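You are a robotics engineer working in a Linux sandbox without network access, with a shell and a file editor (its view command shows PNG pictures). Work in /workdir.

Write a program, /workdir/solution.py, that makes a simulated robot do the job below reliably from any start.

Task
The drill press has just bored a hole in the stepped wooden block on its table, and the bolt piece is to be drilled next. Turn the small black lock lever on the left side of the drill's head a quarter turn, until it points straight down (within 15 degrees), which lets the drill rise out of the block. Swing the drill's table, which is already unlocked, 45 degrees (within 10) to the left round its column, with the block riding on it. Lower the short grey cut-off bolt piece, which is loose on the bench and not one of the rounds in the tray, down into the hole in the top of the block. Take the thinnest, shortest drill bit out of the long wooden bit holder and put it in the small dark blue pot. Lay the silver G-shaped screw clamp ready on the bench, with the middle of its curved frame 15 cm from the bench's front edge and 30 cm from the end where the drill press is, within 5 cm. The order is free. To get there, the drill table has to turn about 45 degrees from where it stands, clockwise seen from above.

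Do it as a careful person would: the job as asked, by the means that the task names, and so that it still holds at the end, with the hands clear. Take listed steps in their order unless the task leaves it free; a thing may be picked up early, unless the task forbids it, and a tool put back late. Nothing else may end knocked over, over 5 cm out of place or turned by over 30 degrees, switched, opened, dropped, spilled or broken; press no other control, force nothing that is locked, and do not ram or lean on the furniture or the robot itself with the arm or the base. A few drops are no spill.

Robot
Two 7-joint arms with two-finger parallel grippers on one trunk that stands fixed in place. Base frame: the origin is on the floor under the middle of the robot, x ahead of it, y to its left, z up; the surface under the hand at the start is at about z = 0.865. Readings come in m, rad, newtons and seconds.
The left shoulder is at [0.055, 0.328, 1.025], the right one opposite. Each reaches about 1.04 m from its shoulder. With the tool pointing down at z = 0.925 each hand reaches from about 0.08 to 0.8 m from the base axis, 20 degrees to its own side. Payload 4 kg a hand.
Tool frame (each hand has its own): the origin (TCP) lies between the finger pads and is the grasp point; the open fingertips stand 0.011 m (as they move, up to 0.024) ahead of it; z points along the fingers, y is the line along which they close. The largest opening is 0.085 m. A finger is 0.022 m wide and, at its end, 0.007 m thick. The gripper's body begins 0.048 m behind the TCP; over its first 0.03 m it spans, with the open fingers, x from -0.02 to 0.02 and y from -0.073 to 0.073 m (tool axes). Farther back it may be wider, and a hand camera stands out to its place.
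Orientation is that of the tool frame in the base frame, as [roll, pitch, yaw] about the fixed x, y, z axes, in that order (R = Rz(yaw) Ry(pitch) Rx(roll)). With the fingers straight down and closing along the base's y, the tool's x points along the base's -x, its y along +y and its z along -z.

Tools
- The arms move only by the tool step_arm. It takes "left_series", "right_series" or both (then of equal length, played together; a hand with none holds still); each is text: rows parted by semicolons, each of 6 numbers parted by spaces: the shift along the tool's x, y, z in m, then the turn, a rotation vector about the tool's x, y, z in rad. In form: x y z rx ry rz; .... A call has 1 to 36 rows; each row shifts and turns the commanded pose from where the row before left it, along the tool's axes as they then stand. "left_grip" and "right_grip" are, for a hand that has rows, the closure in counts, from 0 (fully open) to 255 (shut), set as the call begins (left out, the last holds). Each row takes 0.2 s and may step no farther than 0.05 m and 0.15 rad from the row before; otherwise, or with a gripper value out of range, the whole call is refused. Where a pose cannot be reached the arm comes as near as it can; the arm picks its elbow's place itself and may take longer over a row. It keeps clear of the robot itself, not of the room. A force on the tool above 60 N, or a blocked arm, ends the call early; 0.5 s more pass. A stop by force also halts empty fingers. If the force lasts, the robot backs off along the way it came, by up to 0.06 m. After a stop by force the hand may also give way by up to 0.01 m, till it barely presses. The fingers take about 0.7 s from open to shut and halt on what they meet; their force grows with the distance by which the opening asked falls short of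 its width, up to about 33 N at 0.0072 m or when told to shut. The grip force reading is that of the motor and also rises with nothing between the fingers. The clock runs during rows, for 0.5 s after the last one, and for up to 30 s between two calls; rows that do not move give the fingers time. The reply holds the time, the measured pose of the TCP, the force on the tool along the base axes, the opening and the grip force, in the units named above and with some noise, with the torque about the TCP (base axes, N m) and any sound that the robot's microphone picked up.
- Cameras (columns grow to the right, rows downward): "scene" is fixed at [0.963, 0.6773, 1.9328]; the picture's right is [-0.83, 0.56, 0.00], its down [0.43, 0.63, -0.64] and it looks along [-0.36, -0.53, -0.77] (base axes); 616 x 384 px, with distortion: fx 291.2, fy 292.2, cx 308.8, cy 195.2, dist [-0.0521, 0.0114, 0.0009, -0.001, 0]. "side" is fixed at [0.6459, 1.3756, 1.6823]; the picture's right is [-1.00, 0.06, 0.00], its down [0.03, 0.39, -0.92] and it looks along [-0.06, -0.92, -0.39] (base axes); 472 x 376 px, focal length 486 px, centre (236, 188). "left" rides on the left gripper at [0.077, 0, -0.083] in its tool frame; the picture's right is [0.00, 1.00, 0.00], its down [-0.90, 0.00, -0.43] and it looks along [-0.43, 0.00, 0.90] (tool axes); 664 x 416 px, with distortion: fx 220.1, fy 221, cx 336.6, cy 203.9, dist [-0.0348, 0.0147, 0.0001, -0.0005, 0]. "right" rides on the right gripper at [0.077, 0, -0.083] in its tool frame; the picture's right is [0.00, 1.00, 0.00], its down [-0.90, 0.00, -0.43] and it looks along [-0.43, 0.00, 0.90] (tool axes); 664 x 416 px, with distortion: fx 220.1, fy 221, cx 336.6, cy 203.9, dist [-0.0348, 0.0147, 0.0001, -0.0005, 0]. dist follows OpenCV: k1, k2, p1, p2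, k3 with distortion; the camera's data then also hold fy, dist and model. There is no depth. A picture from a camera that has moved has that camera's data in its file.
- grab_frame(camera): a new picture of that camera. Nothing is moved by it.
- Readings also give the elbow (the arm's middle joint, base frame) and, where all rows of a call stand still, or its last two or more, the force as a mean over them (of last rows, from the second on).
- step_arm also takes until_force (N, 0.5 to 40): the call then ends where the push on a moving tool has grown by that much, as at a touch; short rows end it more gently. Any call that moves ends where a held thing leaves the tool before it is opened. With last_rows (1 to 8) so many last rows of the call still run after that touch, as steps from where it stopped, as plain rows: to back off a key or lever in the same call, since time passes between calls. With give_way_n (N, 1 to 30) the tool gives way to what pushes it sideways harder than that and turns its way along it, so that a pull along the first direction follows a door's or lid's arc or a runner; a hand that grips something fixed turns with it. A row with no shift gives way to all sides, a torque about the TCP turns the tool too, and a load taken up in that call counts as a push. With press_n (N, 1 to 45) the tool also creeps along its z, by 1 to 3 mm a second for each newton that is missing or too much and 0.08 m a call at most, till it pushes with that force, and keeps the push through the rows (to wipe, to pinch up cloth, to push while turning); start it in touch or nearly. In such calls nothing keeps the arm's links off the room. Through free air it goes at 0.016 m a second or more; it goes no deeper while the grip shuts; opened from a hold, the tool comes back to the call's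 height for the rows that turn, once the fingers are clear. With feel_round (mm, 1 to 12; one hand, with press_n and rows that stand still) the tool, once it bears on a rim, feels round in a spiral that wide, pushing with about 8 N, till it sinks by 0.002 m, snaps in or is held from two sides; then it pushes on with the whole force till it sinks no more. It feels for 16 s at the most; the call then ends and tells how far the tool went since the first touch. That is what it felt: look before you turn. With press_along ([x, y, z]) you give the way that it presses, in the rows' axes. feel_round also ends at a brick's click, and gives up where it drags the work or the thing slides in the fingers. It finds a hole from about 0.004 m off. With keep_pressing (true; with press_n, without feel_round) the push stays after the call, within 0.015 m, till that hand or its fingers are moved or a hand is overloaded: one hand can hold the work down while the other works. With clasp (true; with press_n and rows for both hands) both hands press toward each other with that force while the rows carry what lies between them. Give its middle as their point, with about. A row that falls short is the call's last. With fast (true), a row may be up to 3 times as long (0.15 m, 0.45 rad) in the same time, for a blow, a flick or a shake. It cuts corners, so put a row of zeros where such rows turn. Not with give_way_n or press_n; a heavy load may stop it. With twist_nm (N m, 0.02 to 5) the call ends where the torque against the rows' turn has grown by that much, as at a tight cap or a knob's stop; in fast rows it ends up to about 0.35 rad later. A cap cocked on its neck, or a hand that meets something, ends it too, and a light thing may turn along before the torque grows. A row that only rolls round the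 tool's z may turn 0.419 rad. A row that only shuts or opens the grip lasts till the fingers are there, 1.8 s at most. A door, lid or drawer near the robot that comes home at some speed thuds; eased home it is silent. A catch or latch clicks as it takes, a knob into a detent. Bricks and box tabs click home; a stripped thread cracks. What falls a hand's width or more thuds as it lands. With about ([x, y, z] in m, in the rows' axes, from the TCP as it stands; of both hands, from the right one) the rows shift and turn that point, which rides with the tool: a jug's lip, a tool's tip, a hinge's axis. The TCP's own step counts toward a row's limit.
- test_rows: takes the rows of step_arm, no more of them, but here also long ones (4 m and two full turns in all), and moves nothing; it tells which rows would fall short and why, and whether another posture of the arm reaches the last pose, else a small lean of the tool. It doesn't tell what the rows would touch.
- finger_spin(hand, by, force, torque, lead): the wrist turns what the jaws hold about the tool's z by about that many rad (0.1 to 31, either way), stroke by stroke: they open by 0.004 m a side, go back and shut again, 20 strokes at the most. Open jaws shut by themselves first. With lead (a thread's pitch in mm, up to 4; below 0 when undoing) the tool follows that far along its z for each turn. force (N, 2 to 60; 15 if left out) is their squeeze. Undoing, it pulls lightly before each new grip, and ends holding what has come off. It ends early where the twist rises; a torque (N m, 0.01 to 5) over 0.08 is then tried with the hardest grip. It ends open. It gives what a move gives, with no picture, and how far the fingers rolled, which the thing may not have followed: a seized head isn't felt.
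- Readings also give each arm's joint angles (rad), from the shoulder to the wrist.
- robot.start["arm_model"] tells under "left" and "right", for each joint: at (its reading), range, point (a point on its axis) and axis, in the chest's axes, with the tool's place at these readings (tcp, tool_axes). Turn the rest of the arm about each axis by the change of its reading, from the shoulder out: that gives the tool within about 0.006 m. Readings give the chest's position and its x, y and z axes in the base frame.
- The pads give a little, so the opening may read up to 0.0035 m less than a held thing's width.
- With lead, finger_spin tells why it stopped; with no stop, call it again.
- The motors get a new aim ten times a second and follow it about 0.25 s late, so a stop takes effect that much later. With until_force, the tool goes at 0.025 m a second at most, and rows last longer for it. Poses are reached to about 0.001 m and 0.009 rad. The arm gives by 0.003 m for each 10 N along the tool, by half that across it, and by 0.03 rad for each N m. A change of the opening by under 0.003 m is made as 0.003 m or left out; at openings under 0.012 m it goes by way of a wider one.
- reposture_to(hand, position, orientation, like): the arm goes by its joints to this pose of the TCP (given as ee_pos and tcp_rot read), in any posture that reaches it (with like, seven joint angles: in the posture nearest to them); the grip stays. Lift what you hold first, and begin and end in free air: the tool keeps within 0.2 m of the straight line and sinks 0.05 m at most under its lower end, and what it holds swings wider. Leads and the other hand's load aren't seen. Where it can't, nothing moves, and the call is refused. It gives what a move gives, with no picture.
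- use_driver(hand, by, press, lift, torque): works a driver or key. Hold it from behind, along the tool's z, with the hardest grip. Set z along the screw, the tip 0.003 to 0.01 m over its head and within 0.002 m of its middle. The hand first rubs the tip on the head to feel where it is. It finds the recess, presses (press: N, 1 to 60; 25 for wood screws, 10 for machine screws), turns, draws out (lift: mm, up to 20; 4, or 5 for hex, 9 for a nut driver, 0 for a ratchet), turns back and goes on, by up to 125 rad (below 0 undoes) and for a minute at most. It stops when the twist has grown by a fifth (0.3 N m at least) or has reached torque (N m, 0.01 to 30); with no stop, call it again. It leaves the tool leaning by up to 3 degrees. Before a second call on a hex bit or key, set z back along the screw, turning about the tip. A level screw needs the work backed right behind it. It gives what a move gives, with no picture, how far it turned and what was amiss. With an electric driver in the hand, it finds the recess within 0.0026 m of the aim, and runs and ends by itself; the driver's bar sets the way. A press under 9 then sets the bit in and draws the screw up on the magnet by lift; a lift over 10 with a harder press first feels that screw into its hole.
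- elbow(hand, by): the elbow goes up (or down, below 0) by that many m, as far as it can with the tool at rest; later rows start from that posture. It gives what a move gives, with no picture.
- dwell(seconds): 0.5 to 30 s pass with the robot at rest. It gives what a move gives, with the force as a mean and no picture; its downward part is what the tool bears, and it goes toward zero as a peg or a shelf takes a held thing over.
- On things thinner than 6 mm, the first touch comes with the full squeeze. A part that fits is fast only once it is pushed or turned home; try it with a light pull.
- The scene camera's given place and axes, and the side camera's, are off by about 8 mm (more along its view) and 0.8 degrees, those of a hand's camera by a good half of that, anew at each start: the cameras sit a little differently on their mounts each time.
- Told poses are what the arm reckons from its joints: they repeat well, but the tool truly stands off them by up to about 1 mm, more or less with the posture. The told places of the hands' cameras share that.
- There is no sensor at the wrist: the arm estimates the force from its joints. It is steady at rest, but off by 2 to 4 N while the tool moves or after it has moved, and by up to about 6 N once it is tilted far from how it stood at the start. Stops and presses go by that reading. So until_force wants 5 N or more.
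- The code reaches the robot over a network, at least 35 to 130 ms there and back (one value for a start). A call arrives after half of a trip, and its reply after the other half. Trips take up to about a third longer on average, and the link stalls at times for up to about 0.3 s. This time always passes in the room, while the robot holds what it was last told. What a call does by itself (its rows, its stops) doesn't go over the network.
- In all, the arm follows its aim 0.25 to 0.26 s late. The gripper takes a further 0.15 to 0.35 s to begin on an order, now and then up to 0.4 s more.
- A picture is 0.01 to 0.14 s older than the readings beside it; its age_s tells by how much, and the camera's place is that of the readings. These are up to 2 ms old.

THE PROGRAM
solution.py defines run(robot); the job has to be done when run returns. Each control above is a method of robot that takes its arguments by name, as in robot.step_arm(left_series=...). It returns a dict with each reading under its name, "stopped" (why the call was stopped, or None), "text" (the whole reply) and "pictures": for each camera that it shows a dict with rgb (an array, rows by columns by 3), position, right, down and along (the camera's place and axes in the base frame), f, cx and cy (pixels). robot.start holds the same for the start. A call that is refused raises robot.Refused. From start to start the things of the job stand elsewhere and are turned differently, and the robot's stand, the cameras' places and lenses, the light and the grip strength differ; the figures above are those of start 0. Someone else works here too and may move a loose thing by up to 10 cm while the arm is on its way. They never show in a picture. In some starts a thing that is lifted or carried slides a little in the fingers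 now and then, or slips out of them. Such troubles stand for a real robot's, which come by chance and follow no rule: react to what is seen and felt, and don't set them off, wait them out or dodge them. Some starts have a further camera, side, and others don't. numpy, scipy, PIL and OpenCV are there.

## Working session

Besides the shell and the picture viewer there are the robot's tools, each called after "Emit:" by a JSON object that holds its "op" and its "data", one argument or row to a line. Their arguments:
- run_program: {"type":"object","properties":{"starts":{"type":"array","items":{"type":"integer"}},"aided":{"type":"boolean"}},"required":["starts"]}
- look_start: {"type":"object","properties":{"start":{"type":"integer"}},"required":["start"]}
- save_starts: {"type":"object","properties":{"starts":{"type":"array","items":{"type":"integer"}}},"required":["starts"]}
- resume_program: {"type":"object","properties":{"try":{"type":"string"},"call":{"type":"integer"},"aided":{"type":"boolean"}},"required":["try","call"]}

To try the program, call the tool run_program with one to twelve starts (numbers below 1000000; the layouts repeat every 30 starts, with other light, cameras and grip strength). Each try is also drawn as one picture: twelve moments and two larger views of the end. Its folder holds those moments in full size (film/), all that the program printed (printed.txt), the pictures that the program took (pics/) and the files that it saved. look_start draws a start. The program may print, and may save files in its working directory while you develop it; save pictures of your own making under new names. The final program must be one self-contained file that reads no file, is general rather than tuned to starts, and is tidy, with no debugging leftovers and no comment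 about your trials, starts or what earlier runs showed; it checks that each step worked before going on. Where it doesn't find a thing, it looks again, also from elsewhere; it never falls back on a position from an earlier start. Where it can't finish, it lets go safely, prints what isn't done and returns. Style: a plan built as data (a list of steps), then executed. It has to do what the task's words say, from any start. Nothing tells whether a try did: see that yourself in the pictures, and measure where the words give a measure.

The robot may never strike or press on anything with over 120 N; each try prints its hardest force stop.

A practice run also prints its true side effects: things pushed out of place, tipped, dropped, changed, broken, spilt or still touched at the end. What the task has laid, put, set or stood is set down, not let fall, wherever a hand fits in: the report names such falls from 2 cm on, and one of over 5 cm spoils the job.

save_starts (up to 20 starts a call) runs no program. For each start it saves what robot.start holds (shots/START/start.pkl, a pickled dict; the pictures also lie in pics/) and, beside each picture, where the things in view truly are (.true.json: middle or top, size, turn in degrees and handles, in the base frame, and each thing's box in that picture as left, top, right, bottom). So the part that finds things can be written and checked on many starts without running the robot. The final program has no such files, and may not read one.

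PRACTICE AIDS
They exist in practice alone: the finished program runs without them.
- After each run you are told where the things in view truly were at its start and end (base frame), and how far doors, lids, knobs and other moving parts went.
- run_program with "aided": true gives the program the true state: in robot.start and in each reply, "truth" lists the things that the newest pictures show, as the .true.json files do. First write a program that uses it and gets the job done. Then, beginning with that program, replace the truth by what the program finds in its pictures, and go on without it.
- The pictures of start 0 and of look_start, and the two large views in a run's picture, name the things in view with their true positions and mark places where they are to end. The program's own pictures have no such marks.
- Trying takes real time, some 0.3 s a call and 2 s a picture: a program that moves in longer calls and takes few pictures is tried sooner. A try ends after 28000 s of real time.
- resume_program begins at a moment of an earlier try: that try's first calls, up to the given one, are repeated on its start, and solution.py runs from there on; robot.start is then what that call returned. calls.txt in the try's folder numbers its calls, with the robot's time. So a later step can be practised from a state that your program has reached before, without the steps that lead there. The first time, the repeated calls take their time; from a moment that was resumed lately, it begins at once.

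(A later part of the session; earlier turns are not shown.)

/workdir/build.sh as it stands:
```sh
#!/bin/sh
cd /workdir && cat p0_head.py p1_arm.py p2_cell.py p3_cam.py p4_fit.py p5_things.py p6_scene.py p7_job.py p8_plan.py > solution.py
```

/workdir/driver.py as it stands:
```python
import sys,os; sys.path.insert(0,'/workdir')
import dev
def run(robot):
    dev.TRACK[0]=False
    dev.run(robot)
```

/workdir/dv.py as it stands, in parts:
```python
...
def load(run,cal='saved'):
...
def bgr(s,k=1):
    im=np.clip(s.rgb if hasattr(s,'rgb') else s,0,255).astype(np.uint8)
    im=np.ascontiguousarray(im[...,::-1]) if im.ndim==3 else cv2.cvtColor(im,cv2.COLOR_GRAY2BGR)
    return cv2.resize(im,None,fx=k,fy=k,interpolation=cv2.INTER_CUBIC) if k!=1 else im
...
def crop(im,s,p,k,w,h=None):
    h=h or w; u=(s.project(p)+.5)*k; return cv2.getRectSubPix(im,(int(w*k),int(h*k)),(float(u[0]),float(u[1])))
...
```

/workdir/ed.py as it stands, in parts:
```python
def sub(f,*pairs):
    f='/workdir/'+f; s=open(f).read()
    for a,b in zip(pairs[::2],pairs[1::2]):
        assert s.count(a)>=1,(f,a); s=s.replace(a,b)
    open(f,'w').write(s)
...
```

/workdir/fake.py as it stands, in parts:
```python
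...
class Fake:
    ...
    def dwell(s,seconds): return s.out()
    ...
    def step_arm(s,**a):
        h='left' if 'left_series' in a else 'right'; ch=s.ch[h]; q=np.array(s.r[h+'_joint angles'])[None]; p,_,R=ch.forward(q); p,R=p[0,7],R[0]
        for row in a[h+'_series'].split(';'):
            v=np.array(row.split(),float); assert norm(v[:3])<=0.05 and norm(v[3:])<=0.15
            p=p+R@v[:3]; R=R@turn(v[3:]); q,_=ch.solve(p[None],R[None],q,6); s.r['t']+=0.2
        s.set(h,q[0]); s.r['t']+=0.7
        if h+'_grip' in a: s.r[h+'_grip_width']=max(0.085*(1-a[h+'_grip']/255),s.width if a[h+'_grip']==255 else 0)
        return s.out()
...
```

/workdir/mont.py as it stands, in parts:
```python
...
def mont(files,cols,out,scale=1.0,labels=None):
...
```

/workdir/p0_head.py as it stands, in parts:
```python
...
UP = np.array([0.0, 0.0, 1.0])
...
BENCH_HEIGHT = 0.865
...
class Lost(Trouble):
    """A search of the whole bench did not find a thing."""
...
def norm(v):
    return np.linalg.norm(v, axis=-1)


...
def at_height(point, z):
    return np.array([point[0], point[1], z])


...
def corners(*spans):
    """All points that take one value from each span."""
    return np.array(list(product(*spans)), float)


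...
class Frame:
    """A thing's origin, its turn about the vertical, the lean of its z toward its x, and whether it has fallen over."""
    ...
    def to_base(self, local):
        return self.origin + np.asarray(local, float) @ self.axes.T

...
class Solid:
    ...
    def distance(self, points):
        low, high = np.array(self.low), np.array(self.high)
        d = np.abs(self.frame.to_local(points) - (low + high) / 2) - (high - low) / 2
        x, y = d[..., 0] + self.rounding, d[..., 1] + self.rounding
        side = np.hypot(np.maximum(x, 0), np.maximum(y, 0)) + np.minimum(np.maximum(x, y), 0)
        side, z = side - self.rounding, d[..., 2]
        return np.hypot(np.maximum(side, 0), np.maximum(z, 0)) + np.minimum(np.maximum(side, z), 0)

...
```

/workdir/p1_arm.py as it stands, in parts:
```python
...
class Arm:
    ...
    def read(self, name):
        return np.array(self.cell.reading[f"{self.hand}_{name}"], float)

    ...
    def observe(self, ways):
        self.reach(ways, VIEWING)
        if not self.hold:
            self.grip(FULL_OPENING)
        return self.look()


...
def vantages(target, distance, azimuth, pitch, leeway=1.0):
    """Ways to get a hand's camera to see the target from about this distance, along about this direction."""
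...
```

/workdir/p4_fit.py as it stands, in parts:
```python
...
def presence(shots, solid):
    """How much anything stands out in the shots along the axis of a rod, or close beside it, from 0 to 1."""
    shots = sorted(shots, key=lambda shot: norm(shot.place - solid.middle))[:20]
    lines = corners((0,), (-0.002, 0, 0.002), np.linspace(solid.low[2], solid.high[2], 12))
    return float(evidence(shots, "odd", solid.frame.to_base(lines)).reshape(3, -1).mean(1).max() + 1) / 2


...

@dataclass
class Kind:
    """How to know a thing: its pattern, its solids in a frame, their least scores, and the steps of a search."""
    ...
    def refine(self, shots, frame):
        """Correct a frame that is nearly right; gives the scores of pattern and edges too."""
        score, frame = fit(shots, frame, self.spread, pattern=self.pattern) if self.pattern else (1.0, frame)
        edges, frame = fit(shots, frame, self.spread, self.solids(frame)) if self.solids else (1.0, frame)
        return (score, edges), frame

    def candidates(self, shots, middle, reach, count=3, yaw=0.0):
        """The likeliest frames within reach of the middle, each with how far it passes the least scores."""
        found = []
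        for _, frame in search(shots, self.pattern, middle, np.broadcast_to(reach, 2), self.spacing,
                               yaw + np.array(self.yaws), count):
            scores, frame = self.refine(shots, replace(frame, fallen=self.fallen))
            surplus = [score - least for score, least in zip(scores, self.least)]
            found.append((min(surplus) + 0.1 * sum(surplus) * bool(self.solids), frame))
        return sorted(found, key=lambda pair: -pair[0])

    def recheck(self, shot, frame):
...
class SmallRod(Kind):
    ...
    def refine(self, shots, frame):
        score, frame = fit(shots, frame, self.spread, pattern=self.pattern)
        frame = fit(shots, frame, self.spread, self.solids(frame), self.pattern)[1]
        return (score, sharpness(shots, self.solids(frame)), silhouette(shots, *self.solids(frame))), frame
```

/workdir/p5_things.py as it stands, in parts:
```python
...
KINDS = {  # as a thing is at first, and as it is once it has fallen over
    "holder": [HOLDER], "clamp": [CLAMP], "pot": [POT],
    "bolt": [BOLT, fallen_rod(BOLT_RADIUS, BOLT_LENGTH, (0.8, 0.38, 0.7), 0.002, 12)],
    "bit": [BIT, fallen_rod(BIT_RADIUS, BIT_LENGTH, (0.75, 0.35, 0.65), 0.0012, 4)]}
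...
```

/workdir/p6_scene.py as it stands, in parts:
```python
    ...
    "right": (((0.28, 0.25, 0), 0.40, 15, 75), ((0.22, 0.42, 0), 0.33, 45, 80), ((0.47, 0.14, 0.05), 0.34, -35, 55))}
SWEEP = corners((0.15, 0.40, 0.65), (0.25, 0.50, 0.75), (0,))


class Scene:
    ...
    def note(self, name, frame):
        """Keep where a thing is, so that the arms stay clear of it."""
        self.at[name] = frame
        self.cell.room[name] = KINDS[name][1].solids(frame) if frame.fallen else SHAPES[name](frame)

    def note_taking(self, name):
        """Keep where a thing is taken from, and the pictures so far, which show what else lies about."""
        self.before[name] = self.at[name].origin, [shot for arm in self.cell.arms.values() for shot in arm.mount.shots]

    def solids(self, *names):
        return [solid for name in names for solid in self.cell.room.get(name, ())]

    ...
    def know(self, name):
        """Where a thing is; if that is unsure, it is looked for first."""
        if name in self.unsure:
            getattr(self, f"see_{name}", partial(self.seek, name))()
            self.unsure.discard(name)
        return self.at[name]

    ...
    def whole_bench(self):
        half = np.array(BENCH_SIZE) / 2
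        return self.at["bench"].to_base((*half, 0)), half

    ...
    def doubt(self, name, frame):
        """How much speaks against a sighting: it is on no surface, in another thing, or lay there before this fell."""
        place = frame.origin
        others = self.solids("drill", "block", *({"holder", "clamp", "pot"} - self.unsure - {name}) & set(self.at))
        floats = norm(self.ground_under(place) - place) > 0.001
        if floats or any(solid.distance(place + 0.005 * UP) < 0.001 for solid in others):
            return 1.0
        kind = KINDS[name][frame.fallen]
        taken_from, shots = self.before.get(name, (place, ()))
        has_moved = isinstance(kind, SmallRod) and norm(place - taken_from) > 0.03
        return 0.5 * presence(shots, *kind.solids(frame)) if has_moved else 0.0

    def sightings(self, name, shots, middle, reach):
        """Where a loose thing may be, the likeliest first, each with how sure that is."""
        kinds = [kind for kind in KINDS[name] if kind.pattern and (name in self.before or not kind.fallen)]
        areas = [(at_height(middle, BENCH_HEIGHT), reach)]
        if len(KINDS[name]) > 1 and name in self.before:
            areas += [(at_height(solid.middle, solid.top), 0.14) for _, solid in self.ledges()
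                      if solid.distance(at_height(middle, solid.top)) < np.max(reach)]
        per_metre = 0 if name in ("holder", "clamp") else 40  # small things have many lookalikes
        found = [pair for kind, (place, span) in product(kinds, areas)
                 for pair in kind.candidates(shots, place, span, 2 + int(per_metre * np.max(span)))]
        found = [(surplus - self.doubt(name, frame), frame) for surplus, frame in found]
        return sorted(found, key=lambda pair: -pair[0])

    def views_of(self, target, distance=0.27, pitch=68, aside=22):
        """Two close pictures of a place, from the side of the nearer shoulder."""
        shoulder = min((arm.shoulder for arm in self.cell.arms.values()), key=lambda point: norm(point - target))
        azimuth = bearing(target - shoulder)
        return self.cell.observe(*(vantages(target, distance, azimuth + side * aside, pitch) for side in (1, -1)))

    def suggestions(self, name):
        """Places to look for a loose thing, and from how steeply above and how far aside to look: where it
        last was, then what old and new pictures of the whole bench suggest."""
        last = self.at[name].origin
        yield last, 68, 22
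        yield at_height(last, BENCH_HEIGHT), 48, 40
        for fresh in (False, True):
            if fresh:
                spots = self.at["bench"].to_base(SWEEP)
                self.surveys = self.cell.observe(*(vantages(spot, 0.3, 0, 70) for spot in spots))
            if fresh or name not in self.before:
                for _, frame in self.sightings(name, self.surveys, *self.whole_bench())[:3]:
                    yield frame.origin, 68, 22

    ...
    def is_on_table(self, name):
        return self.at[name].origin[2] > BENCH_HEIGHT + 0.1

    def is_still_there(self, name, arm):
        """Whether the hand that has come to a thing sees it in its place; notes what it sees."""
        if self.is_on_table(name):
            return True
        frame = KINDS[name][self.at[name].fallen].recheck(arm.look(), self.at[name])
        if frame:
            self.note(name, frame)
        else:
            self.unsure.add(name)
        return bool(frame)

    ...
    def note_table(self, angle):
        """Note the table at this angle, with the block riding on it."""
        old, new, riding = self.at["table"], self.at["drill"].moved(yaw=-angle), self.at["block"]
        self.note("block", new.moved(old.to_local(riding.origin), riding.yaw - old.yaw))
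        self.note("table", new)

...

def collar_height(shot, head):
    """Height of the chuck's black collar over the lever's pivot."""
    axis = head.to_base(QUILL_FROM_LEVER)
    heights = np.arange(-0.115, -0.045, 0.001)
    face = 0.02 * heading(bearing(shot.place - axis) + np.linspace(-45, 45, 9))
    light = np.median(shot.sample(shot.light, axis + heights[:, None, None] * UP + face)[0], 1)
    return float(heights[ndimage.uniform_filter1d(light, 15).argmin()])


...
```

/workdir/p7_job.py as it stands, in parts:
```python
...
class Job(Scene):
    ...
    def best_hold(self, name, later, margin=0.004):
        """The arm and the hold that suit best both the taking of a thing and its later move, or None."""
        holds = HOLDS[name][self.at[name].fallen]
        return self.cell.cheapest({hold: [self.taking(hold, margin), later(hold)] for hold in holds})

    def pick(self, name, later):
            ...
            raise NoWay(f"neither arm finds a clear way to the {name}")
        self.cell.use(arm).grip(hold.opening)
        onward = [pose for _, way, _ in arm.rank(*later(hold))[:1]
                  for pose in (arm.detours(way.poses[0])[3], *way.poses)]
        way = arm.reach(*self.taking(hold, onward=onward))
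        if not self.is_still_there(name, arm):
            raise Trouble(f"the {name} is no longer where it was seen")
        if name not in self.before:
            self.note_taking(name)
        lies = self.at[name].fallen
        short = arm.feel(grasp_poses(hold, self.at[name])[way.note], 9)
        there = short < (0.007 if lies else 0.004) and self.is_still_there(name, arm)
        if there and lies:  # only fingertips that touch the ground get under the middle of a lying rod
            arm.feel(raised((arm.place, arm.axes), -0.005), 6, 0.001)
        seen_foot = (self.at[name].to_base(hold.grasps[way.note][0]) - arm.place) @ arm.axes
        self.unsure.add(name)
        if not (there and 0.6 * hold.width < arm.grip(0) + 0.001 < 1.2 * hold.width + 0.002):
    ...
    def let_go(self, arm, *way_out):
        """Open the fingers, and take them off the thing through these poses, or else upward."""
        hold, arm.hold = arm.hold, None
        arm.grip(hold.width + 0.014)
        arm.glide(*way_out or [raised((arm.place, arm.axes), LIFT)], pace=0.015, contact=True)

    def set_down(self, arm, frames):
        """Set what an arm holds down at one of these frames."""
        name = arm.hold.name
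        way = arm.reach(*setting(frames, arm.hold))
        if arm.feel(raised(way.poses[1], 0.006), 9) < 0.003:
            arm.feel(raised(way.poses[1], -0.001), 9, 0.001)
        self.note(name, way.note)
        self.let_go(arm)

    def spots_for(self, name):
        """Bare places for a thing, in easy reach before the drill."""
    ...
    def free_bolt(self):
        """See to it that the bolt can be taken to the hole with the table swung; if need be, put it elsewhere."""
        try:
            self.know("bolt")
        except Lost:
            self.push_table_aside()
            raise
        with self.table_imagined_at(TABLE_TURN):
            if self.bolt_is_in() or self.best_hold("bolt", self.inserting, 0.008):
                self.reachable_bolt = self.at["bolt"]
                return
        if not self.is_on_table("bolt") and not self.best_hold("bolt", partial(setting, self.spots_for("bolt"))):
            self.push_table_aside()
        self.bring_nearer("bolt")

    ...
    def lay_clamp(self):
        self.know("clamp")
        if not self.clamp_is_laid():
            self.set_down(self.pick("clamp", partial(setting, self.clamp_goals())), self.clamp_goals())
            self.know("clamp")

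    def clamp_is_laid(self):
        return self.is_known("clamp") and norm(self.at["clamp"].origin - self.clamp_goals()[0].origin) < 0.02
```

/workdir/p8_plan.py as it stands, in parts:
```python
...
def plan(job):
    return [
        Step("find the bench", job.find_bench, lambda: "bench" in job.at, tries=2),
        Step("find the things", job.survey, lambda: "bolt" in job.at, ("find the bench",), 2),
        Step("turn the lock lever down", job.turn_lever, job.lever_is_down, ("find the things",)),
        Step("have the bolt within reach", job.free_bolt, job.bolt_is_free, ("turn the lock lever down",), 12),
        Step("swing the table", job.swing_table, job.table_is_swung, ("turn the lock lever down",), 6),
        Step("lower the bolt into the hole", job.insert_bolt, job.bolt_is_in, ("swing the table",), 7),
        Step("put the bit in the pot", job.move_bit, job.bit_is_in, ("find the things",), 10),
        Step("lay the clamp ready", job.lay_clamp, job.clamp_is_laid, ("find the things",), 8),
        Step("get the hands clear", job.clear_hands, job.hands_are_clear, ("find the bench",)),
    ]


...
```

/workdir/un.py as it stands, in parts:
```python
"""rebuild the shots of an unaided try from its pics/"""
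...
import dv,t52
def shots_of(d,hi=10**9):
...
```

View /workdir/v.png

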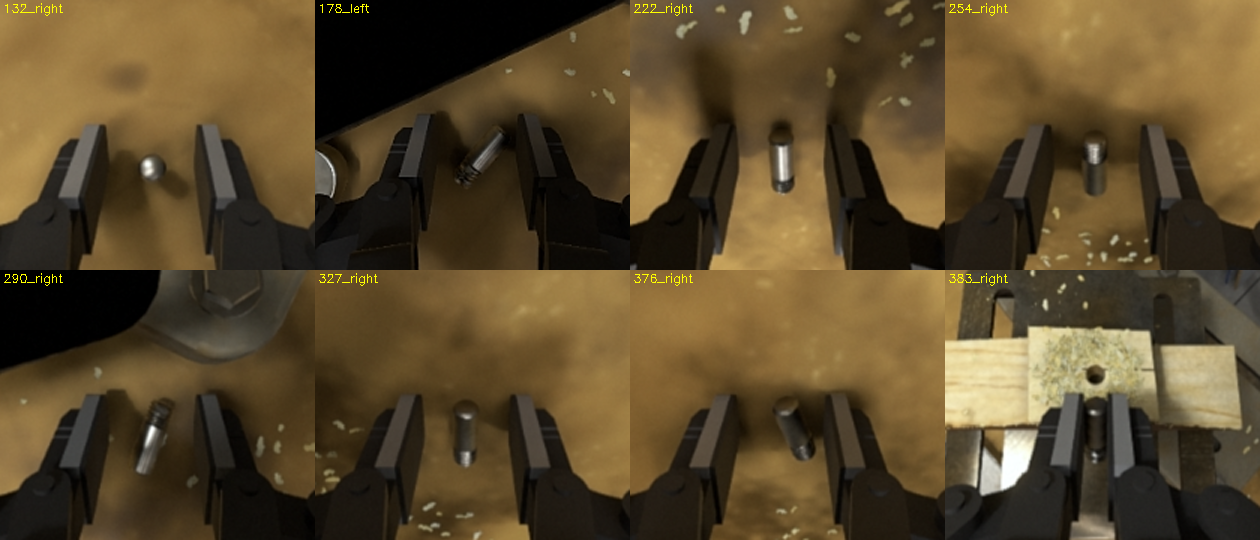

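```bash
cd /workdir && cat > exp11.py <<'EOF'
import numpy as np
from scipy.spatial.transform import Rotation as R
def run(robot):
    def show(tag,r):
        g=robot.grab_frame(camera='right'); t=[t for t in g.get('truth',()) if 'bolt piece' in t['name']]
        A=R.from_euler('xyz',r['right_tcp_rot']).as_matrix(); p=np.array(r['right_ee_pos'])
        print(tag,'t',r['t'],'p',p,'w',r['right_grip_width'],'f',r['right_finger_force'],'F',r['right_force'],r['stopped'],[(((np.array(x['centre'])-p)@A*1000).round(1).tolist(),x['centre'],x.get('tilt')) for x in t])
    show('start',robot.dwell(seconds=0.5))
    show('grip',robot.step_arm(right_series='0 0 0 0 0 0',right_grip=255))
    for k in range(3): show('up',robot.step_arm(right_series='0 0 -0.003 0 0 0'))
    for k in range(4): show('rest',robot.dwell(seconds=3))
    for k in range(3): show('shake',robot.step_arm(right_series=';'.join(['0.035 0 0 0 0 0','-0.035 0 0 0 0 0']*3)))
    show('rest',robot.dwell(seconds=15))
EOF
cp exp11.py solution.py
```

```text
(no output)
```

Emit:
{"op": "resume_program", "data": {
  "try": "070_start231",
  "call": 189,
  "aided": true
}}

```text
start 231: the program ran to its end; ended at 452 s after 26 calls; force stops 0; side effects: bolt piece is still touched; picture: runs/071_start231/film.png
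truly, at the start (base frame, m): quill lock lever middle [0.61, -0.303, 1.272], turned to 90.0 degrees (shut 0.0, open 90.0); drill table middle [0.676, -0.347, 0.978], turned to 0.0 degrees (shut 0.0, open 60.0); cut-off bolt piece middle [0.35, -0.109, 0.878], turned 112.0 degrees; holding block bore top [0.652, -0.361, 1.009], turned -90.0 degrees; 3 mm drill bit middle [0.91, 0.386, 0.903], turned 30.0 degrees; dip pot middle [0.828, -0.129, 0.89], turned 62.0 degrees; rusty screw clamp middle [0.552, 0.095, 0.877], turned -90.0 degrees; workbench top [0.65, 0.49, 0.865], turned -90.0 degrees; start button middle [0.589, -0.347, 1.289], slid to -0.0 (shut 0.0, open 0.004); chuck sleeve middle [0.652, -0.361, 1.155], turned to 0.0 degrees (shut -290.0, open 700.0); 9.5 mm drill bit middle [0.652, -0.361, 1.089], turned -90.0 degrees; chuck collar middle [0.652, -0.361, 1.179], turned to -0.0 degrees (shut 0.0, open 360.0); speed dial middle [0.582, -0.367, 1.319], turned to -0.0 degrees (shut 0.0, open 220.0); vice screw middle [0.57, 0.319, 0.908], turned to -0.0 degrees (shut -4200.0, open 3540.0); split holding block middle [0.652, -0.355, 1.01], turned -90.0 degrees; quill middle [0.652, -0.361, 1.256], slid to -0.0 (shut -0.036, open 0.014)
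truly, at the end (base frame, m): quill lock lever middle [0.635, -0.301, 1.247], turned to -0.0 degrees (shut 0.0, open 90.0); drill table middle [0.708, -0.273, 0.978], turned to 45.0 degrees (shut 0.0, open 60.0); cut-off bolt piece middle [0.499, -0.188, 0.873], turned -161.0 degrees; holding block bore top [0.682, -0.266, 1.009], turned -135.0 degrees; dip pot middle [0.828, -0.129, 0.89], turned 62.0 degrees; rusty screw clamp middle [0.552, 0.095, 0.877], turned -90.0 degrees; workbench top [0.65, 0.49, 0.865], turned -90.0 degrees; clamp screw middle [0.515, -0.011, 0.878], turned to -0.0 degrees (shut -6120.0, open 10440.0); aluminium round middle [0.683, -0.127, 0.874], turned 12.0 degrees; right bench drawer middle [0.401, -0.08, 0.743], slid to 0.0 (shut 0.0, open 0.34); split holding block middle [0.686, -0.263, 1.01], turned -135.0 degrees; aluminium round middle [0.729, -0.134, 0.874], turned 100.0 degrees; stock tray middle [0.71, -0.08, 0.873], turned -90.0 degrees; brass round middle [0.713, -0.072, 0.874], turned 70.0 degrees; steel round middle [0.69, -0.027, 0.874], turned 25.0 degrees; brass round middle [0.736, -0.101, 0.874], turned -8.0 degrees
truly, parts that move: quill lock lever turns from 0 (shut) to 90 (open) degrees: 90 at the start, -0 to 90 on the way, -0 at the end; drill table turns from 0 (shut) to 60 (open) degrees: 0 at the start, 0 to 45 on the way, 45 at the end; start button slides from 0 (shut) to 4 (open) mm: -0 at the start, -0 to -0 on the way, -0 at the end; chuck sleeve turns from -290 (shut) to 700 (open) degrees: 0 at the start, 0 to 0 on the way, 0 at the end; chuck collar turns from 0 (shut) to 360 (open) degrees: -0 at the start, -0 to -0 on the way, -0 at the end; speed dial turns from 0 (shut) to 220 (open) degrees: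 -0 at the start, -0 to -0 on the way, -0 at the end; vice screw turns from -4200 (shut) to 3540 (open) degrees: -0 at the start, -0 to -0 on the way, -0 at the end; quill slides from -36 (shut) to 14 (open) mm: -0 at the start, -36 to -0 on the way, -36 at the end
start t 410.2 p [ 0.5009 -0.1904  0.8889] w 0.0324 f 0.5 F [-0.2, 2.0, 6.9] None [([-6.9, 1.1, 19.9], [0.497, -0.182, 0.87], 90)]
grip t 411.7 p [ 0.5008 -0.1908  0.89  ] w 0.0097 f 24.6 F [-1.2, 1.3, 8.0] None [([-6.8, -0.1, 21.0], [0.498, -0.182, 0.87], 90)]
up t 412.5 p [ 0.5006 -0.1913  0.89  ] w 0.0097 f 24.6 F [0.8, 2.7, 3.3] None [([-7.2, -0.5, 21.0], [0.498, -0.182, 0.87], 90)]
up t 413.4 p [ 0.5006 -0.1914  0.8915] w 0.0097 f 24.7 F [0.4, 1.8, 0.1] None [([-7.7, 0.4, 20.6], [0.497, -0.182, 0.872], 90)]
up t 415.0 p [ 0.5013 -0.1923  0.8934] w 0.0094 f 24.7 F [0.9, 1.6, 0.1] None [([-7.4, 0.2, 21.4], [0.498, -0.183, 0.873], 90)]
rest t 418.7 p [ 0.5014 -0.1923  0.8936] w 0.0094 f 24.6 F [0.8, 1.7, 0.1] None [([-7.5, 0.3, 20.6], [0.498, -0.183, 0.874], 90)]
rest t 422.4 p [ 0.5014 -0.1923  0.8936] w 0.0094 f 24.5 F [0.9, 1.7, 0.2] None [([-7.5, 0.3, 20.6], [0.498, -0.183, 0.874], 90)]
rest t 426.0 p [ 0.5014 -0.1923  0.8936] w 0.0094 f 24.6 F [0.9, 1.6, 0.1] None [([-7.5, 0.3, 20.6], [0.498, -0.183, 0.874], 90)]
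rest t 429.7 p [ 0.5014 -0.1923  0.8936] w 0.0094 f 24.6 F [0.9, 1.6, 0.0] None [([-7.5, 0.3, 20.6], [0.498, -0.183, 0.874], 90)]
shake t 431.8 p [ 0.5015 -0.192   0.8935] w 0.0094 f 24.6 F [0.3, 1.4, 2.4] None [([-7.0, 0.5, 21.5], [0.498, -0.183, 0.873], 90)]
shake t 433.8 p [ 0.501  -0.1924  0.8942] w 0.0094 f 24.5 F [1.2, 1.3, 1.2] None [([-1.0, -0.1, 20.5], [0.5, -0.189, 0.874], 90)]
shake t 435.8 p [ 0.5006 -0.192   0.8937] w 0.0094 f 24.9 F [0.6, 2.8, 1.1] None [([-1.6, 0.3, 21.1], [0.499, -0.188, 0.873], 90)]
rest t 451.5 p [ 0.5007 -0.1922  0.8937] w 0.0094 f 25.1 F [0.4, 2.7, 1.1] None [([-1.9, 0.3, 21.1], [0.499, -0.188, 0.873], 90)]
```

```bash
cd /workdir && cp old/final_064.py solution.py
```

```text
(no output)
```

```bash
cd /workdir && cat >> un.py <<'EOF'
def cached(d,hi=10**9):
    f='/tmp/%s_%d.pkl'%(d.replace('/','_'),hi)
    if not os.path.exists(f): pickle.dump(shots_of(d,hi),open(f,'wb'))
    return pickle.load(open(f,'rb'))
EOF
cat > t55.py <<'EOF'
from un import *
S=cached('keep/070_234',420); T=np.array([0.546,-0.143,0.87]); ims=[];labs=[]
for n in (121,158,171,180,200,251,310,415):
    s=S[n]; w=int(0.09/norm(s.place-T)*220)
    for name in ('rgb','odd','steel','metal','wood'):
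        im=bgr(s) if name=='rgb' else bgr(255*getattr(s,name))
        ims.append(cv2.resize(crop(im,s,T,1,w),(150,150),interpolation=cv2.INTER_CUBIC)); labs.append('%d %s'%(n,name))
order=[i*5+k for k in range(5) for i in range(8)]
mont([ims[i] for i in order],8,'v.png',1,[labs[i] for i in order])
EOF
time python3 t55.py
```

```text
real	0m52.704s
user	0m57.647s
sys	0m5.657s
```

View /workdir/v.png

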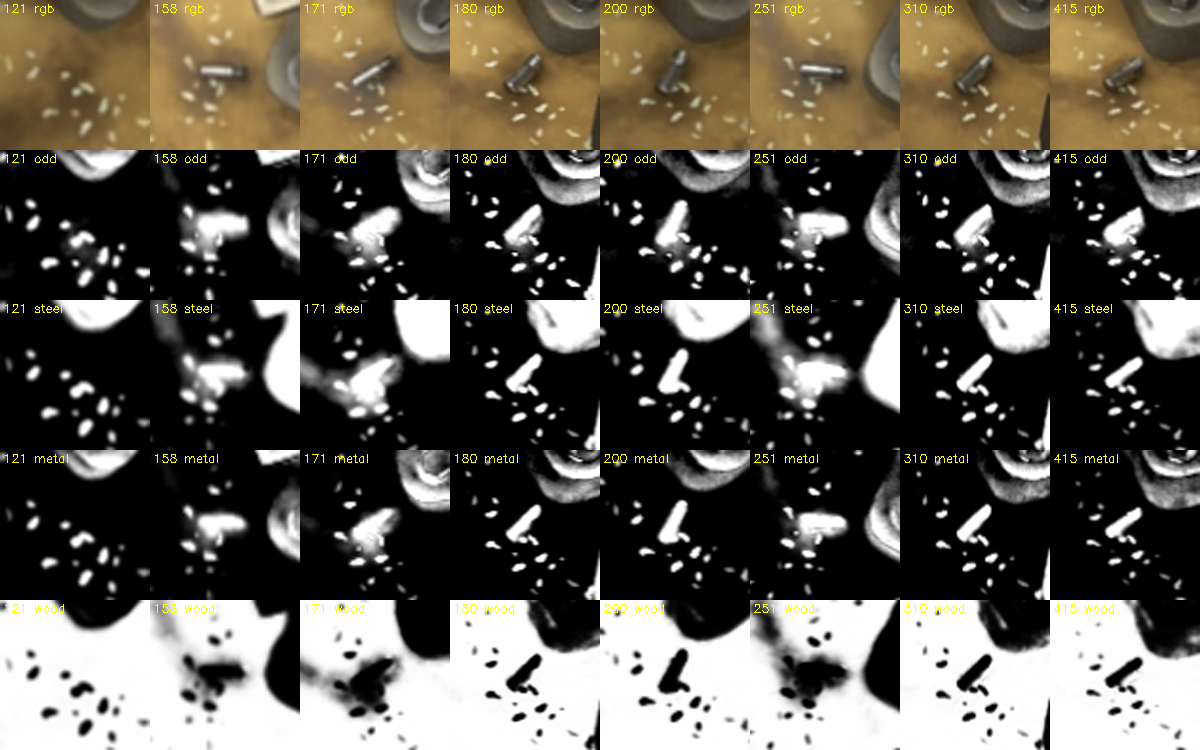

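```bash
cd /workdir && cat > t56.py <<'EOF'
from un import *
S=cached('keep/070_234',420)
j=t52.mk(dv,24); j.note_table(45); j.note('bolt',Frame(np.array([0.295,-0.006,0.865])))
j.before['bolt']=(j.at['bolt'].origin,[s for n,s in S.items() if n<=134]); j.unsure|={'bolt','pot','clamp','bit'}
for grp in ((158,162,176,180),(251,255,407,415),(167,171,176,180),(277,281,304,310),(158,162,167,171,176,180),(355,358,387,397),(268,272,387,397)):
    sh=[S[n] for n in grp]; t=time.time()
    r=j.sightings('bolt',sh,np.array([0.62,-0.16,0.865]),0.17)
    print(grp,'%.0fs'%(time.time()-t))
    for a,b in r[:4]:
        K=KINDS['bolt'][b.fallen]
        print('     %.2f(d%.2f)@%s%s'%(a,j.doubt('bolt',b),b.origin.round(3),'F'*b.fallen),np.round(K.refine(sh,b)[0],2),'now %.2f'%presence(sh,*K.solids(b)))
EOF
time python3 t56.py
```

```text
(158, 162, 176, 180) 13s
     -0.21(d0.12)@[ 0.546 -0.143  0.865]F [0.71 0.42 0.72] now 0.98
     -0.21(d0.09)@[ 0.543 -0.143  0.865] [0.65 0.36 0.47] now 0.97
     -0.35(d0.17)@[ 0.655 -0.279  0.896]F [0.65 0.41 0.58] now 0.83
     -0.47(d0.22)@[ 0.594 -0.211  0.896]F [0.6  0.4  0.49] now 0.58
(251, 255, 407, 415) 12s
     -0.19(d0.09)@[ 0.547 -0.144  0.865]F [0.76 0.38 0.61] now 0.90
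     -0.31(d0.06)@[ 0.68  -0.093  0.987]F [0.62 0.3  0.49] now 0.87
     -0.44(d0.22)@[ 0.688 -0.023  0.865]F [0.64 0.37 0.52] now 0.93
     -0.44(d0.13)@[ 0.675 -0.264  0.896]F [0.62 0.28 0.44] now 0.81
(167, 171, 176, 180) 12s
     -0.25(d0.12)@[ 0.546 -0.143  0.865]F [0.68 0.41 0.71] now 0.98
     -0.25(d0.08)@[ 0.543 -0.144  0.865] [0.62 0.26 0.43] now 0.97
     -0.42(d0.13)@[ 0.675 -0.266  0.896]F [0.66 0.31 0.46] now 0.78
     -0.46(d0.17)@[ 0.653 -0.28   0.896]F [0.63 0.3  0.45] now 0.67
(277, 281, 304, 310) 13s
     -0.14(d0.12)@[ 0.546 -0.143  0.865]F [0.76 0.47 0.79] now 0.98
     -0.42(d0.13)@[ 0.676 -0.266  0.896]F [0.65 0.32 0.46] now 0.71
     -0.43(d0.13)@[ 0.582 -0.21   0.896] [0.5  0.26 0.37] now 0.61
     -0.51(d0.14)@[ 0.483 -0.157  0.865]F [0.53 0.21 0.4 ] now 0.45
(158, 162, 167, 171, 176, 180) 19s
     -0.23(d0.12)@[ 0.546 -0.144  0.865]F [0.69 0.44 0.71] now 0.97
     -0.34(d0.14)@[ 0.542 -0.142  0.865] [0.58 0.31 0.47] now 0.97
     -0.44(d0.17)@[ 0.654 -0.28   0.896]F [0.61 0.3  0.47] now 0.70
     -0.50(d0.17)@[ 0.68  -0.23   0.987]F [0.59 0.38 0.42] now 0.83
(355, 358, 387, 397) 15s
     -0.07(d0.11)@[ 0.546 -0.143  0.865]F [0.82 0.43 0.81] now 0.96
     -0.14(d0.06)@[ 0.603 -0.072  0.865]F [0.73 0.42 0.64] now 1.00
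     -0.19(d0.12)@[ 0.543 -0.141  0.865] [0.71 0.35 0.45] now 0.98
     -0.22(d0.05)@[ 0.587 -0.049  0.865]F [0.79 0.24 0.6 ] now 0.85
(268, 272, 387, 397) 13s
     -0.09(d0.12)@[ 0.546 -0.143  0.865]F [0.81 0.41 0.79] now 0.94
     -0.09(d0.00)@[ 0.456 -0.004  0.865]F [0.85 0.28 0.83] now 0.95
     -0.29(d0.18)@[ 0.541 -0.138  0.865] [0.73 0.29 0.47] now 1.00
     -0.31(d0.01)@[ 0.462 -0.008  0.865] [0.87 0.1  0.41] now 0.56
real	1m45.451s
user	1m45.235s
sys	0m0.389s
```

```bash
cd /workdir && cat ed.py && mkdir -p old/parts_064 && cp p?_*.py old/parts_064/ && python3 - <<'EOF'
from ed import sub
sub('p6_scene.py',
'''SWEEP = corners((0.15, 0.40, 0.65), (0.25, 0.50, 0.75), (0,))
''','''SWEEP = corners((0.15, 0.40, 0.65), (0.25, 0.50, 0.75), (0,))
STEEP, LOW = (68, 22), (48, 40)  # for a pair of close pictures: their pitch, and from how far to either side
''')
sub('p6_scene.py',
'''    def note_taking(self, name):
        """Keep where a thing is taken from, and the pictures so far, which show what else lies about."""
''','''    def note_handling(self, name):
        """Keep where a thing is taken up or set down, and the pictures so far, which show what else lies about."""
''')
sub('p6_scene.py',
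'''        """How much speaks against a sighting: it is on no surface, in another thing, or lay there before this fell."""
''','''        """How much speaks against a sighting: it is on no surface or in another thing, something was there
        before this fell, or this would have landed upright."""
''')
sub('p6_scene.py',
'''        has_moved = isinstance(kind, SmallRod) and norm(place - taken_from) > 0.03
        return 0.5 * presence(shots, *kind.solids(frame)) if has_moved else 0.0
''','''        if not isinstance(kind, SmallRod) or norm(place - taken_from) < 0.03:
            return 0.0
        return max(presence(shots, *kind.solids(frame)) - 0.15, 0) + 0.1 * (self.at[name].fallen and not frame.fallen)
''')
sub('p6_scene.py',
'''        found = [(surplus - self.doubt(name, frame), frame) for surplus, frame in found]
        return sorted(found, key=lambda pair: -pair[0])
''','''        return best_first((surplus - self.doubt(name, frame), frame) for surplus, frame in found)
''')
s=open('p6_scene.py').read()
a=s.index('    def suggestions(self, name):'); b=s.index('    def is_still_there(')
s=s[:a]+'''    def suggestions(self, name, leads):
        """Places to look for a loose thing, each with the pairs of pictures to take: where it last was, what old and
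        new pictures of the whole bench suggest, and for a fallen thing the best of the leads met on the way."""
        last, followed = self.at[name], []
        yield last.origin, STEEP
        yield at_height(last.origin, BENCH_HEIGHT), LOW
        for fresh in (False, True):
            if fresh:
                spots = self.at["bench"].to_base(SWEEP)
                self.surveys = self.cell.observe(*(vantages(spot, 0.3, 0, 70) for spot in spots))
            if fresh or name not in self.before:
                for _, frame in self.sightings(name, self.surveys, *self.whole_bench())[:3 + 2 * last.fallen]:
                    yield frame.origin, STEEP
            for surplus, frame in best_first(leads) if last.fallen else ():
                is_new = all(norm(frame.origin - place) > 0.03 for place in followed)
                if is_new and surplus > -0.25 and not is_on_table(frame) and len(followed) < 2 + 3 * fresh:
                    followed.append(frame.origin)
                    yield frame.origin, STEEP, LOW

    def seek(self, name):
        """Find a loose thing in close pictures that are aimed at it; give those.

        Chance likenesses don't hold from many sides, so in more than two pictures a poorer match will do.
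        """
        leads = []
        for place, *pairs in self.suggestions(name, leads):
            with suppress(NoWay):
                for _ in range(3):
                    shots = [shot for pair in pairs for shot in self.views_of(place + 0.02 * UP, 0.27, *pair)]
                    for reach, least in ((0.02, 0.05), (0.17, 0.0)):
                        found = self.sightings(name, shots, place, reach)
                        surplus, frame = found[0]
                        aimed = norm((frame.origin - place)[:2]) < 0.04
                        if aimed and surplus > least - 0.1 * len(shots[2:]):
                            self.note(name, frame)
                            return shots
                        leads += found
                    if aimed or surplus < -0.08:
                        break
                    place = frame.origin
        raise Lost(f"the {name} is not to be seen")

'''+s[b:]
s=s.replace('''        if self.is_on_table(name):
''','''        if is_on_table(self.at[name]):
''').replace('''def collar_height(shot, head):''','''def is_on_table(frame):
    return frame.origin[2] > BENCH_HEIGHT + 0.1


def collar_height(shot, head):''')
open('p6_scene.py','w').write(s)
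sub('p4_fit.py','''        return sorted(found, key=lambda pair: -pair[0])
''','''        return best_first(found)
''')
sub('p4_fit.py','''@dataclass
class Kind:''','''def best_first(scored):
    return sorted(scored, key=lambda pair: -pair[0])


@dataclass
class Kind:''')
s=open('p7_job.py').read().replace('note_taking','note_handling')
s=s.replace('''        self.note(name, way.note)
        self.let_go(arm)
''','''        self.note(name, way.note)
        self.note_handling(name)
        self.let_go(arm)
''').replace('''        if not self.is_on_table("bolt") and not self.best_hold("bolt", partial(setting, self.spots_for("bolt"))):
''','''        if not self.clamp_is_laid() and any(solid.distance(bolt.origin) < 0.04 for solid in self.solids("clamp")):
            return self.lay_clamp()
        if not is_on_table(bolt) and not self.best_hold("bolt", partial(setting, self.spots_for("bolt"))):
''').replace('''            self.know("bolt")
        except Lost:''','''            bolt = self.know("bolt")
        except Lost:''').replace('''self.reachable_bolt = self.at["bolt"]
''','''self.reachable_bolt = bolt
''').replace('''"""See to it that the bolt can be taken to the hole with the table swung; if need be, put it elsewhere."""''','''"""See to it that the bolt can be taken to the hole with the table swung: move it, or what is in the way."""''')
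open('p7_job.py','w').write(s)
sub('p8_plan.py','("turn the lock lever down",), 12)','("turn the lock lever down",), 16)')
sub('p8_plan.py','("turn the lock lever down",), 6)','("turn the lock lever down",), 8)')
sub('p8_plan.py','("swing the table",), 7)','("swing the table",), 9)')
EOF
grep -n "is_on_table\|views_of(" p?_*.py; for f in p4 p7 p8; do diff old/parts_064/${f}_*.py ${f}_*.py; done; awk 'length>120{print FILENAME": "FNR}' p?_*.py
```

```text
def sub(f,*pairs):
    f='/workdir/'+f; s=open(f).read()
    for a,b in zip(pairs[::2],pairs[1::2]):
        assert s.count(a)>=1,(f,a); s=s.replace(a,b)
    open(f,'w').write(s)
def between(f,a,b,new):
    f='/workdir/'+f; s=open(f).read(); i=s.index(a); j=s.index(b,i+1) if b else len(s)
    open(f,'w').write(s[:i]+new+s[j:])
p6_scene.py:121:    def views_of(self, target, distance=0.27, pitch=68, aside=22):
p6_scene.py:142:                if is_new and surplus > -0.25 and not is_on_table(frame) and len(followed) < 2 + 3 * fresh:
p6_scene.py:155:                    shots = [shot for pair in pairs for shot in self.views_of(place + 0.02 * UP, 0.27, *pair)]
p6_scene.py:171:        if is_on_table(self.at[name]):
p6_scene.py:281:        shots = self.views_of(self.at["holder"].to_base((0, -0.136, 0.04)), 0.26, 48)
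p6_scene.py:294:            if shows_bit(shots, pot) or shows_bit(self.views_of(pot.origin, 0.22, 80, 50), pot):
p6_scene.py:304:def is_on_table(frame):
p7_job.py:255:        if not is_on_table(bolt) and not self.best_hold("bolt", partial(setting, self.spots_for("bolt"))):
140a141,144
> def best_first(scored):
>     return sorted(scored, key=lambda pair: -pair[0])
> 
> 
167c171
<         return sorted(found, key=lambda pair: -pair[0])
---
>         return best_first(found)
70c70
<             self.note_taking(name)
---
>             self.note_handling(name)
84c84
<         self.note_taking(name)
---
>         self.note_handling(name)
101a102
>         self.note_handling(name)
242c243
<         """See to it that the bolt can be taken to the hole with the table swung; if need be, put it elsewhere."""
---
>         """See to it that the bolt can be taken to the hole with the table swung: move it, or what is in the way."""
244c245
<             self.know("bolt")
---
>             bolt = self.know("bolt")
250c251
<                 self.reachable_bolt = self.at["bolt"]
---
>                 self.reachable_bolt = bolt
252c253,255
<         if not self.is_on_table("bolt") and not self.best_hold("bolt", partial(setting, self.spots_for("bolt"))):
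---
>         if not self.clamp_is_laid() and any(solid.distance(bolt.origin) < 0.04 for solid in self.solids("clamp")):
>             return self.lay_clamp()
>         if not is_on_table(bolt) and not self.best_hold("bolt", partial(setting, self.spots_for("bolt"))):
23,25c23,25
<         Step("have the bolt within reach", job.free_bolt, job.bolt_is_free, ("turn the lock lever down",), 12),
<         Step("swing the table", job.swing_table, job.table_is_swung, ("turn the lock lever down",), 6),
<         Step("lower the bolt into the hole", job.insert_bolt, job.bolt_is_in, ("swing the table",), 7),
---
>         Step("have the bolt within reach", job.free_bolt, job.bolt_is_free, ("turn the lock lever down",), 16),
>         Step("swing the table", job.swing_table, job.table_is_swung, ("turn the lock lever down",), 8),
>         Step("lower the bolt into the hole", job.insert_bolt, job.bolt_is_in, ("swing the table",), 9),
```

```bash
cd /workdir && python3 - <<'EOF'
from ed import sub
sub('p7_job.py','''            return self.lay_clamp()
''','''            self.note_handling("bolt")  # the clamp may knock it over
            return self.lay_clamp()
''')
sub('p6_scene.py','"""Keep where a thing is taken up or set down, and the pictures so far, which show what else lies about."""',
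'"""Keep where a thing is as a hand works at it, and the pictures so far, which show what else lies about."""')
EOF
python3 -c "import dev" && echo '[]' > drops.json && cp driver.py solution.py
```

```text
(no output)
```

Emit:
{"op": "run_program", "data": {
  "starts": [234,214],
  "aided": true
}}

```text
start 234: the program ran to its end; ended at 456 s after 220 calls; force stops 0; side effects: none; picture: runs/072_start234/film.png
truly, at the start (base frame, m): quill lock lever middle [0.61, -0.203, 1.272], turned to 90.0 degrees (shut 0.0, open 90.0); drill table middle [0.676, -0.247, 0.978], turned to 0.0 degrees (shut 0.0, open 60.0); cut-off bolt piece middle [0.295, -0.006, 0.878], turned -34.0 degrees; holding block bore top [0.652, -0.261, 1.009], turned -90.0 degrees; 3 mm drill bit middle [0.91, 0.486, 0.903], turned 30.0 degrees; dip pot middle [0.822, 0.094, 0.89], turned -25.0 degrees; rusty screw clamp middle [0.569, 0.093, 0.877], turned -80.0 degrees; workbench top [0.65, 0.59, 0.865], turned -90.0 degrees; stop button middle [0.592, -0.285, 1.289], slid to -0.0 (shut 0.0, open 0.004); start button middle [0.589, -0.247, 1.289], slid to -0.0 (shut 0.0, open 0.004); chuck sleeve middle [0.652, -0.261, 1.155], turned to 0.0 degrees (shut -290.0, open 700.0); 9.5 mm drill bit middle [0.652, -0.261, 1.089], turned -90.0 degrees; speed dial middle [0.582, -0.267, 1.319], turned to -0.0 degrees (shut 0.0, open 220.0); chuck collar middle [0.652, -0.261, 1.179], turned to -0.0 degrees (shut 0.0, open 360.0); vice screw middle [0.57, 0.419, 0.908], turned to -0.0 degrees (shut -4200.0, open 3540.0); quill middle [0.652, -0.261, 1.256], slid to -0.0 (shut -0.036, open 0.014)
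truly, at the end (base frame, m): quill lock lever middle [0.635, -0.201, 1.247], turned to -0.0 degrees (shut 0.0, open 90.0); drill table middle [0.71, -0.172, 0.978], turned to 46.2 degrees (shut 0.0, open 60.0); holding block bore top [0.687, -0.164, 1.009], turned -140.0 degrees; dip pot middle [0.822, 0.094, 0.89], turned -25.0 degrees; rusty screw clamp middle [0.342, -0.035, 0.877], turned -80.0 degrees; workbench top [0.65, 0.59, 0.865], turned -90.0 degrees; pine offcut middle [0.55, 0.74, 0.875], turned -78.0 degrees; vice jaw middle [0.57, 0.51, 0.897], slid to -0.0 (shut -0.035, open 0.03); drill vice middle [0.57, 0.497, 0.893], turned -90.0 degrees; vice screw middle [0.57, 0.419, 0.908], turned to -0.0 degrees (shut -4200.0, open 3540.0); pine packer middle [0.64, 0.73, 0.881], turned -98.0 degrees; stop button middle [0.592, -0.285, 1.289], slid to -0.0 (shut 0.0, open 0.004); feed handle middle [0.692, -0.343, 1.298], turned to -121.3 degrees (shut -122.0, open 48.0)
truly, parts that move: quill lock lever turns from 0 (shut) to 90 (open) degrees: 90 at the start, -0 to 90 on the way, -0 at the end; drill table turns from 0 (shut) to 60 (open) degrees: 0 at the start, 0 to 46.2 on the way, 46.2 at the end; stop button slides from 0 (shut) to 4 (open) mm: -0 at the start, -0 to -0 on the way, -0 at the end; start button slides from 0 (shut) to 4 (open) mm: -0 at the start, -0 to -0 on the way, -0 at the end; chuck sleeve turns from -290 (shut) to 700 (open) degrees: 0 at the start, 0 to 0 on the way, 0 at the end; speed dial turns from 0 (shut) to 220 (open) degrees: -0 at the start, -0 to -0 on the way, -0 at the end; chuck collar turns from 0 (shut) to 360 (open) degrees: -0 at the start, -0 to -0 on the way, -0 at the end; vice screw turns from -4200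 (shut) to 3540 (open) degrees: -0 at the start, -0 to -0 on the way, -0 at the end
undone []

start 214: the program ran to its end; ended at 482 s after 226 calls; force stops 0; side effects: none; picture: runs/072_start214/film.png
truly, at the start (base frame, m): quill lock lever middle [0.61, -0.403, 1.272], turned to 90.0 degrees (shut 0.0, open 90.0); drill table middle [0.676, -0.447, 0.978], turned to 0.0 degrees (shut 0.0, open 60.0); cut-off bolt piece middle [0.495, -0.114, 0.878], turned -68.0 degrees; holding block bore top [0.652, -0.461, 1.009], turned -90.0 degrees; dip pot middle [0.98, -0.066, 0.89], turned 177.0 degrees; rusty screw clamp middle [0.552, -0.005, 0.877], turned -90.0 degrees; workbench top [0.65, 0.39, 0.865], turned -90.0 degrees; start button middle [0.589, -0.447, 1.289], slid to -0.0 (shut 0.0, open 0.004); vice jaw middle [0.57, 0.31, 0.897], slid to -0.0 (shut -0.035, open 0.03); chuck sleeve middle [0.652, -0.461, 1.155], turned to 0.0 degrees (shut -290.0, open 700.0); 9.5 mm drill bit middle [0.652, -0.461, 1.089], turned -90.0 degrees; chuck collar middle [0.652, -0.461, 1.179], turned to -0.0 degrees (shut 0.0, open 360.0); speed dial middle [0.582, -0.467, 1.319], turned to -0.0 degrees (shut 0.0, open 220.0); vice screw middle [0.57, 0.219, 0.908], turned to -0.0 degrees (shut -4200.0, open 3540.0); drill vice middle [0.57, 0.297, 0.893], turned -90.0 degrees; split holding block middle [0.652, -0.455, 1.01], turned -90.0 degrees
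truly, at the end (base frame, m): quill lock lever middle [0.635, -0.401, 1.247], turned to -0.0 degrees (shut 0.0, open 90.0); drill table middle [0.709, -0.373, 0.978], turned to 45.2 degrees (shut 0.0, open 60.0); holding block bore top [0.681, -0.364, 1.009], turned -137.0 degrees; dip pot middle [0.98, -0.066, 0.89], turned 177.0 degrees; rusty screw clamp middle [0.34, -0.229, 0.877], turned -89.0 degrees; workbench top [0.65, 0.39, 0.865], turned -90.0 degrees; speed dial middle [0.582, -0.467, 1.319], turned to -0.0 degrees (shut 0.0, open 220.0); start button middle [0.589, -0.447, 1.289], slid to -0.0 (shut 0.0, open 0.004); chuck sleeve middle [0.652, -0.461, 1.191], turned to 0.0 degrees (shut -290.0, open 700.0); chuck collar middle [0.652, -0.461, 1.215], turned to -0.0 degrees (shut 0.0, open 360.0); 9.5 mm drill bit middle [0.652, -0.461, 1.125], turned -90.0 degrees; quill middle [0.652, -0.461, 1.292], slid to -0.036 (shut -0.036, open 0.014); feed handle middle [0.692, -0.543, 1.298], turned to -121.3 degrees (shut -122.0, open 48.0); clamp screw middle [0.305, -0.335, 0.878], turned to 0.0 degrees (shut -6120.0, open 10440.0)
truly, parts that move: quill lock lever turns from 0 (shut) to 90 (open) degrees: 90 at the start, -0 to 90 on the way, -0 at the end; drill table turns from 0 (shut) to 60 (open) degrees: 0 at the start, 0 to 45.2 on the way, 45.2 at the end; start button slides from 0 (shut) to 4 (open) mm: -0 at the start, -0 to -0 on the way, -0 at the end; vice jaw slides from -35 (shut) to 30 (open) mm: -0 at the start, -0 to -0 on the way, -0 at the end; chuck sleeve turns from -290 (shut) to 700 (open) degrees: 0 at the start, 0 to 0 on the way, 0 at the end; chuck collar turns from 0 (shut) to 360 (open) degrees: -0 at the start, -0 to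 -0 on the way, -0 at the end; speed dial turns from 0 (shut) to 220 (open) degrees: -0 at the start, -0 to -0 on the way, -0 at the end; vice screw turns from -4200 (shut) to 3540 (open) degrees: -0 at the start, -0 to -0 on the way, -0 at the end
undone []
```

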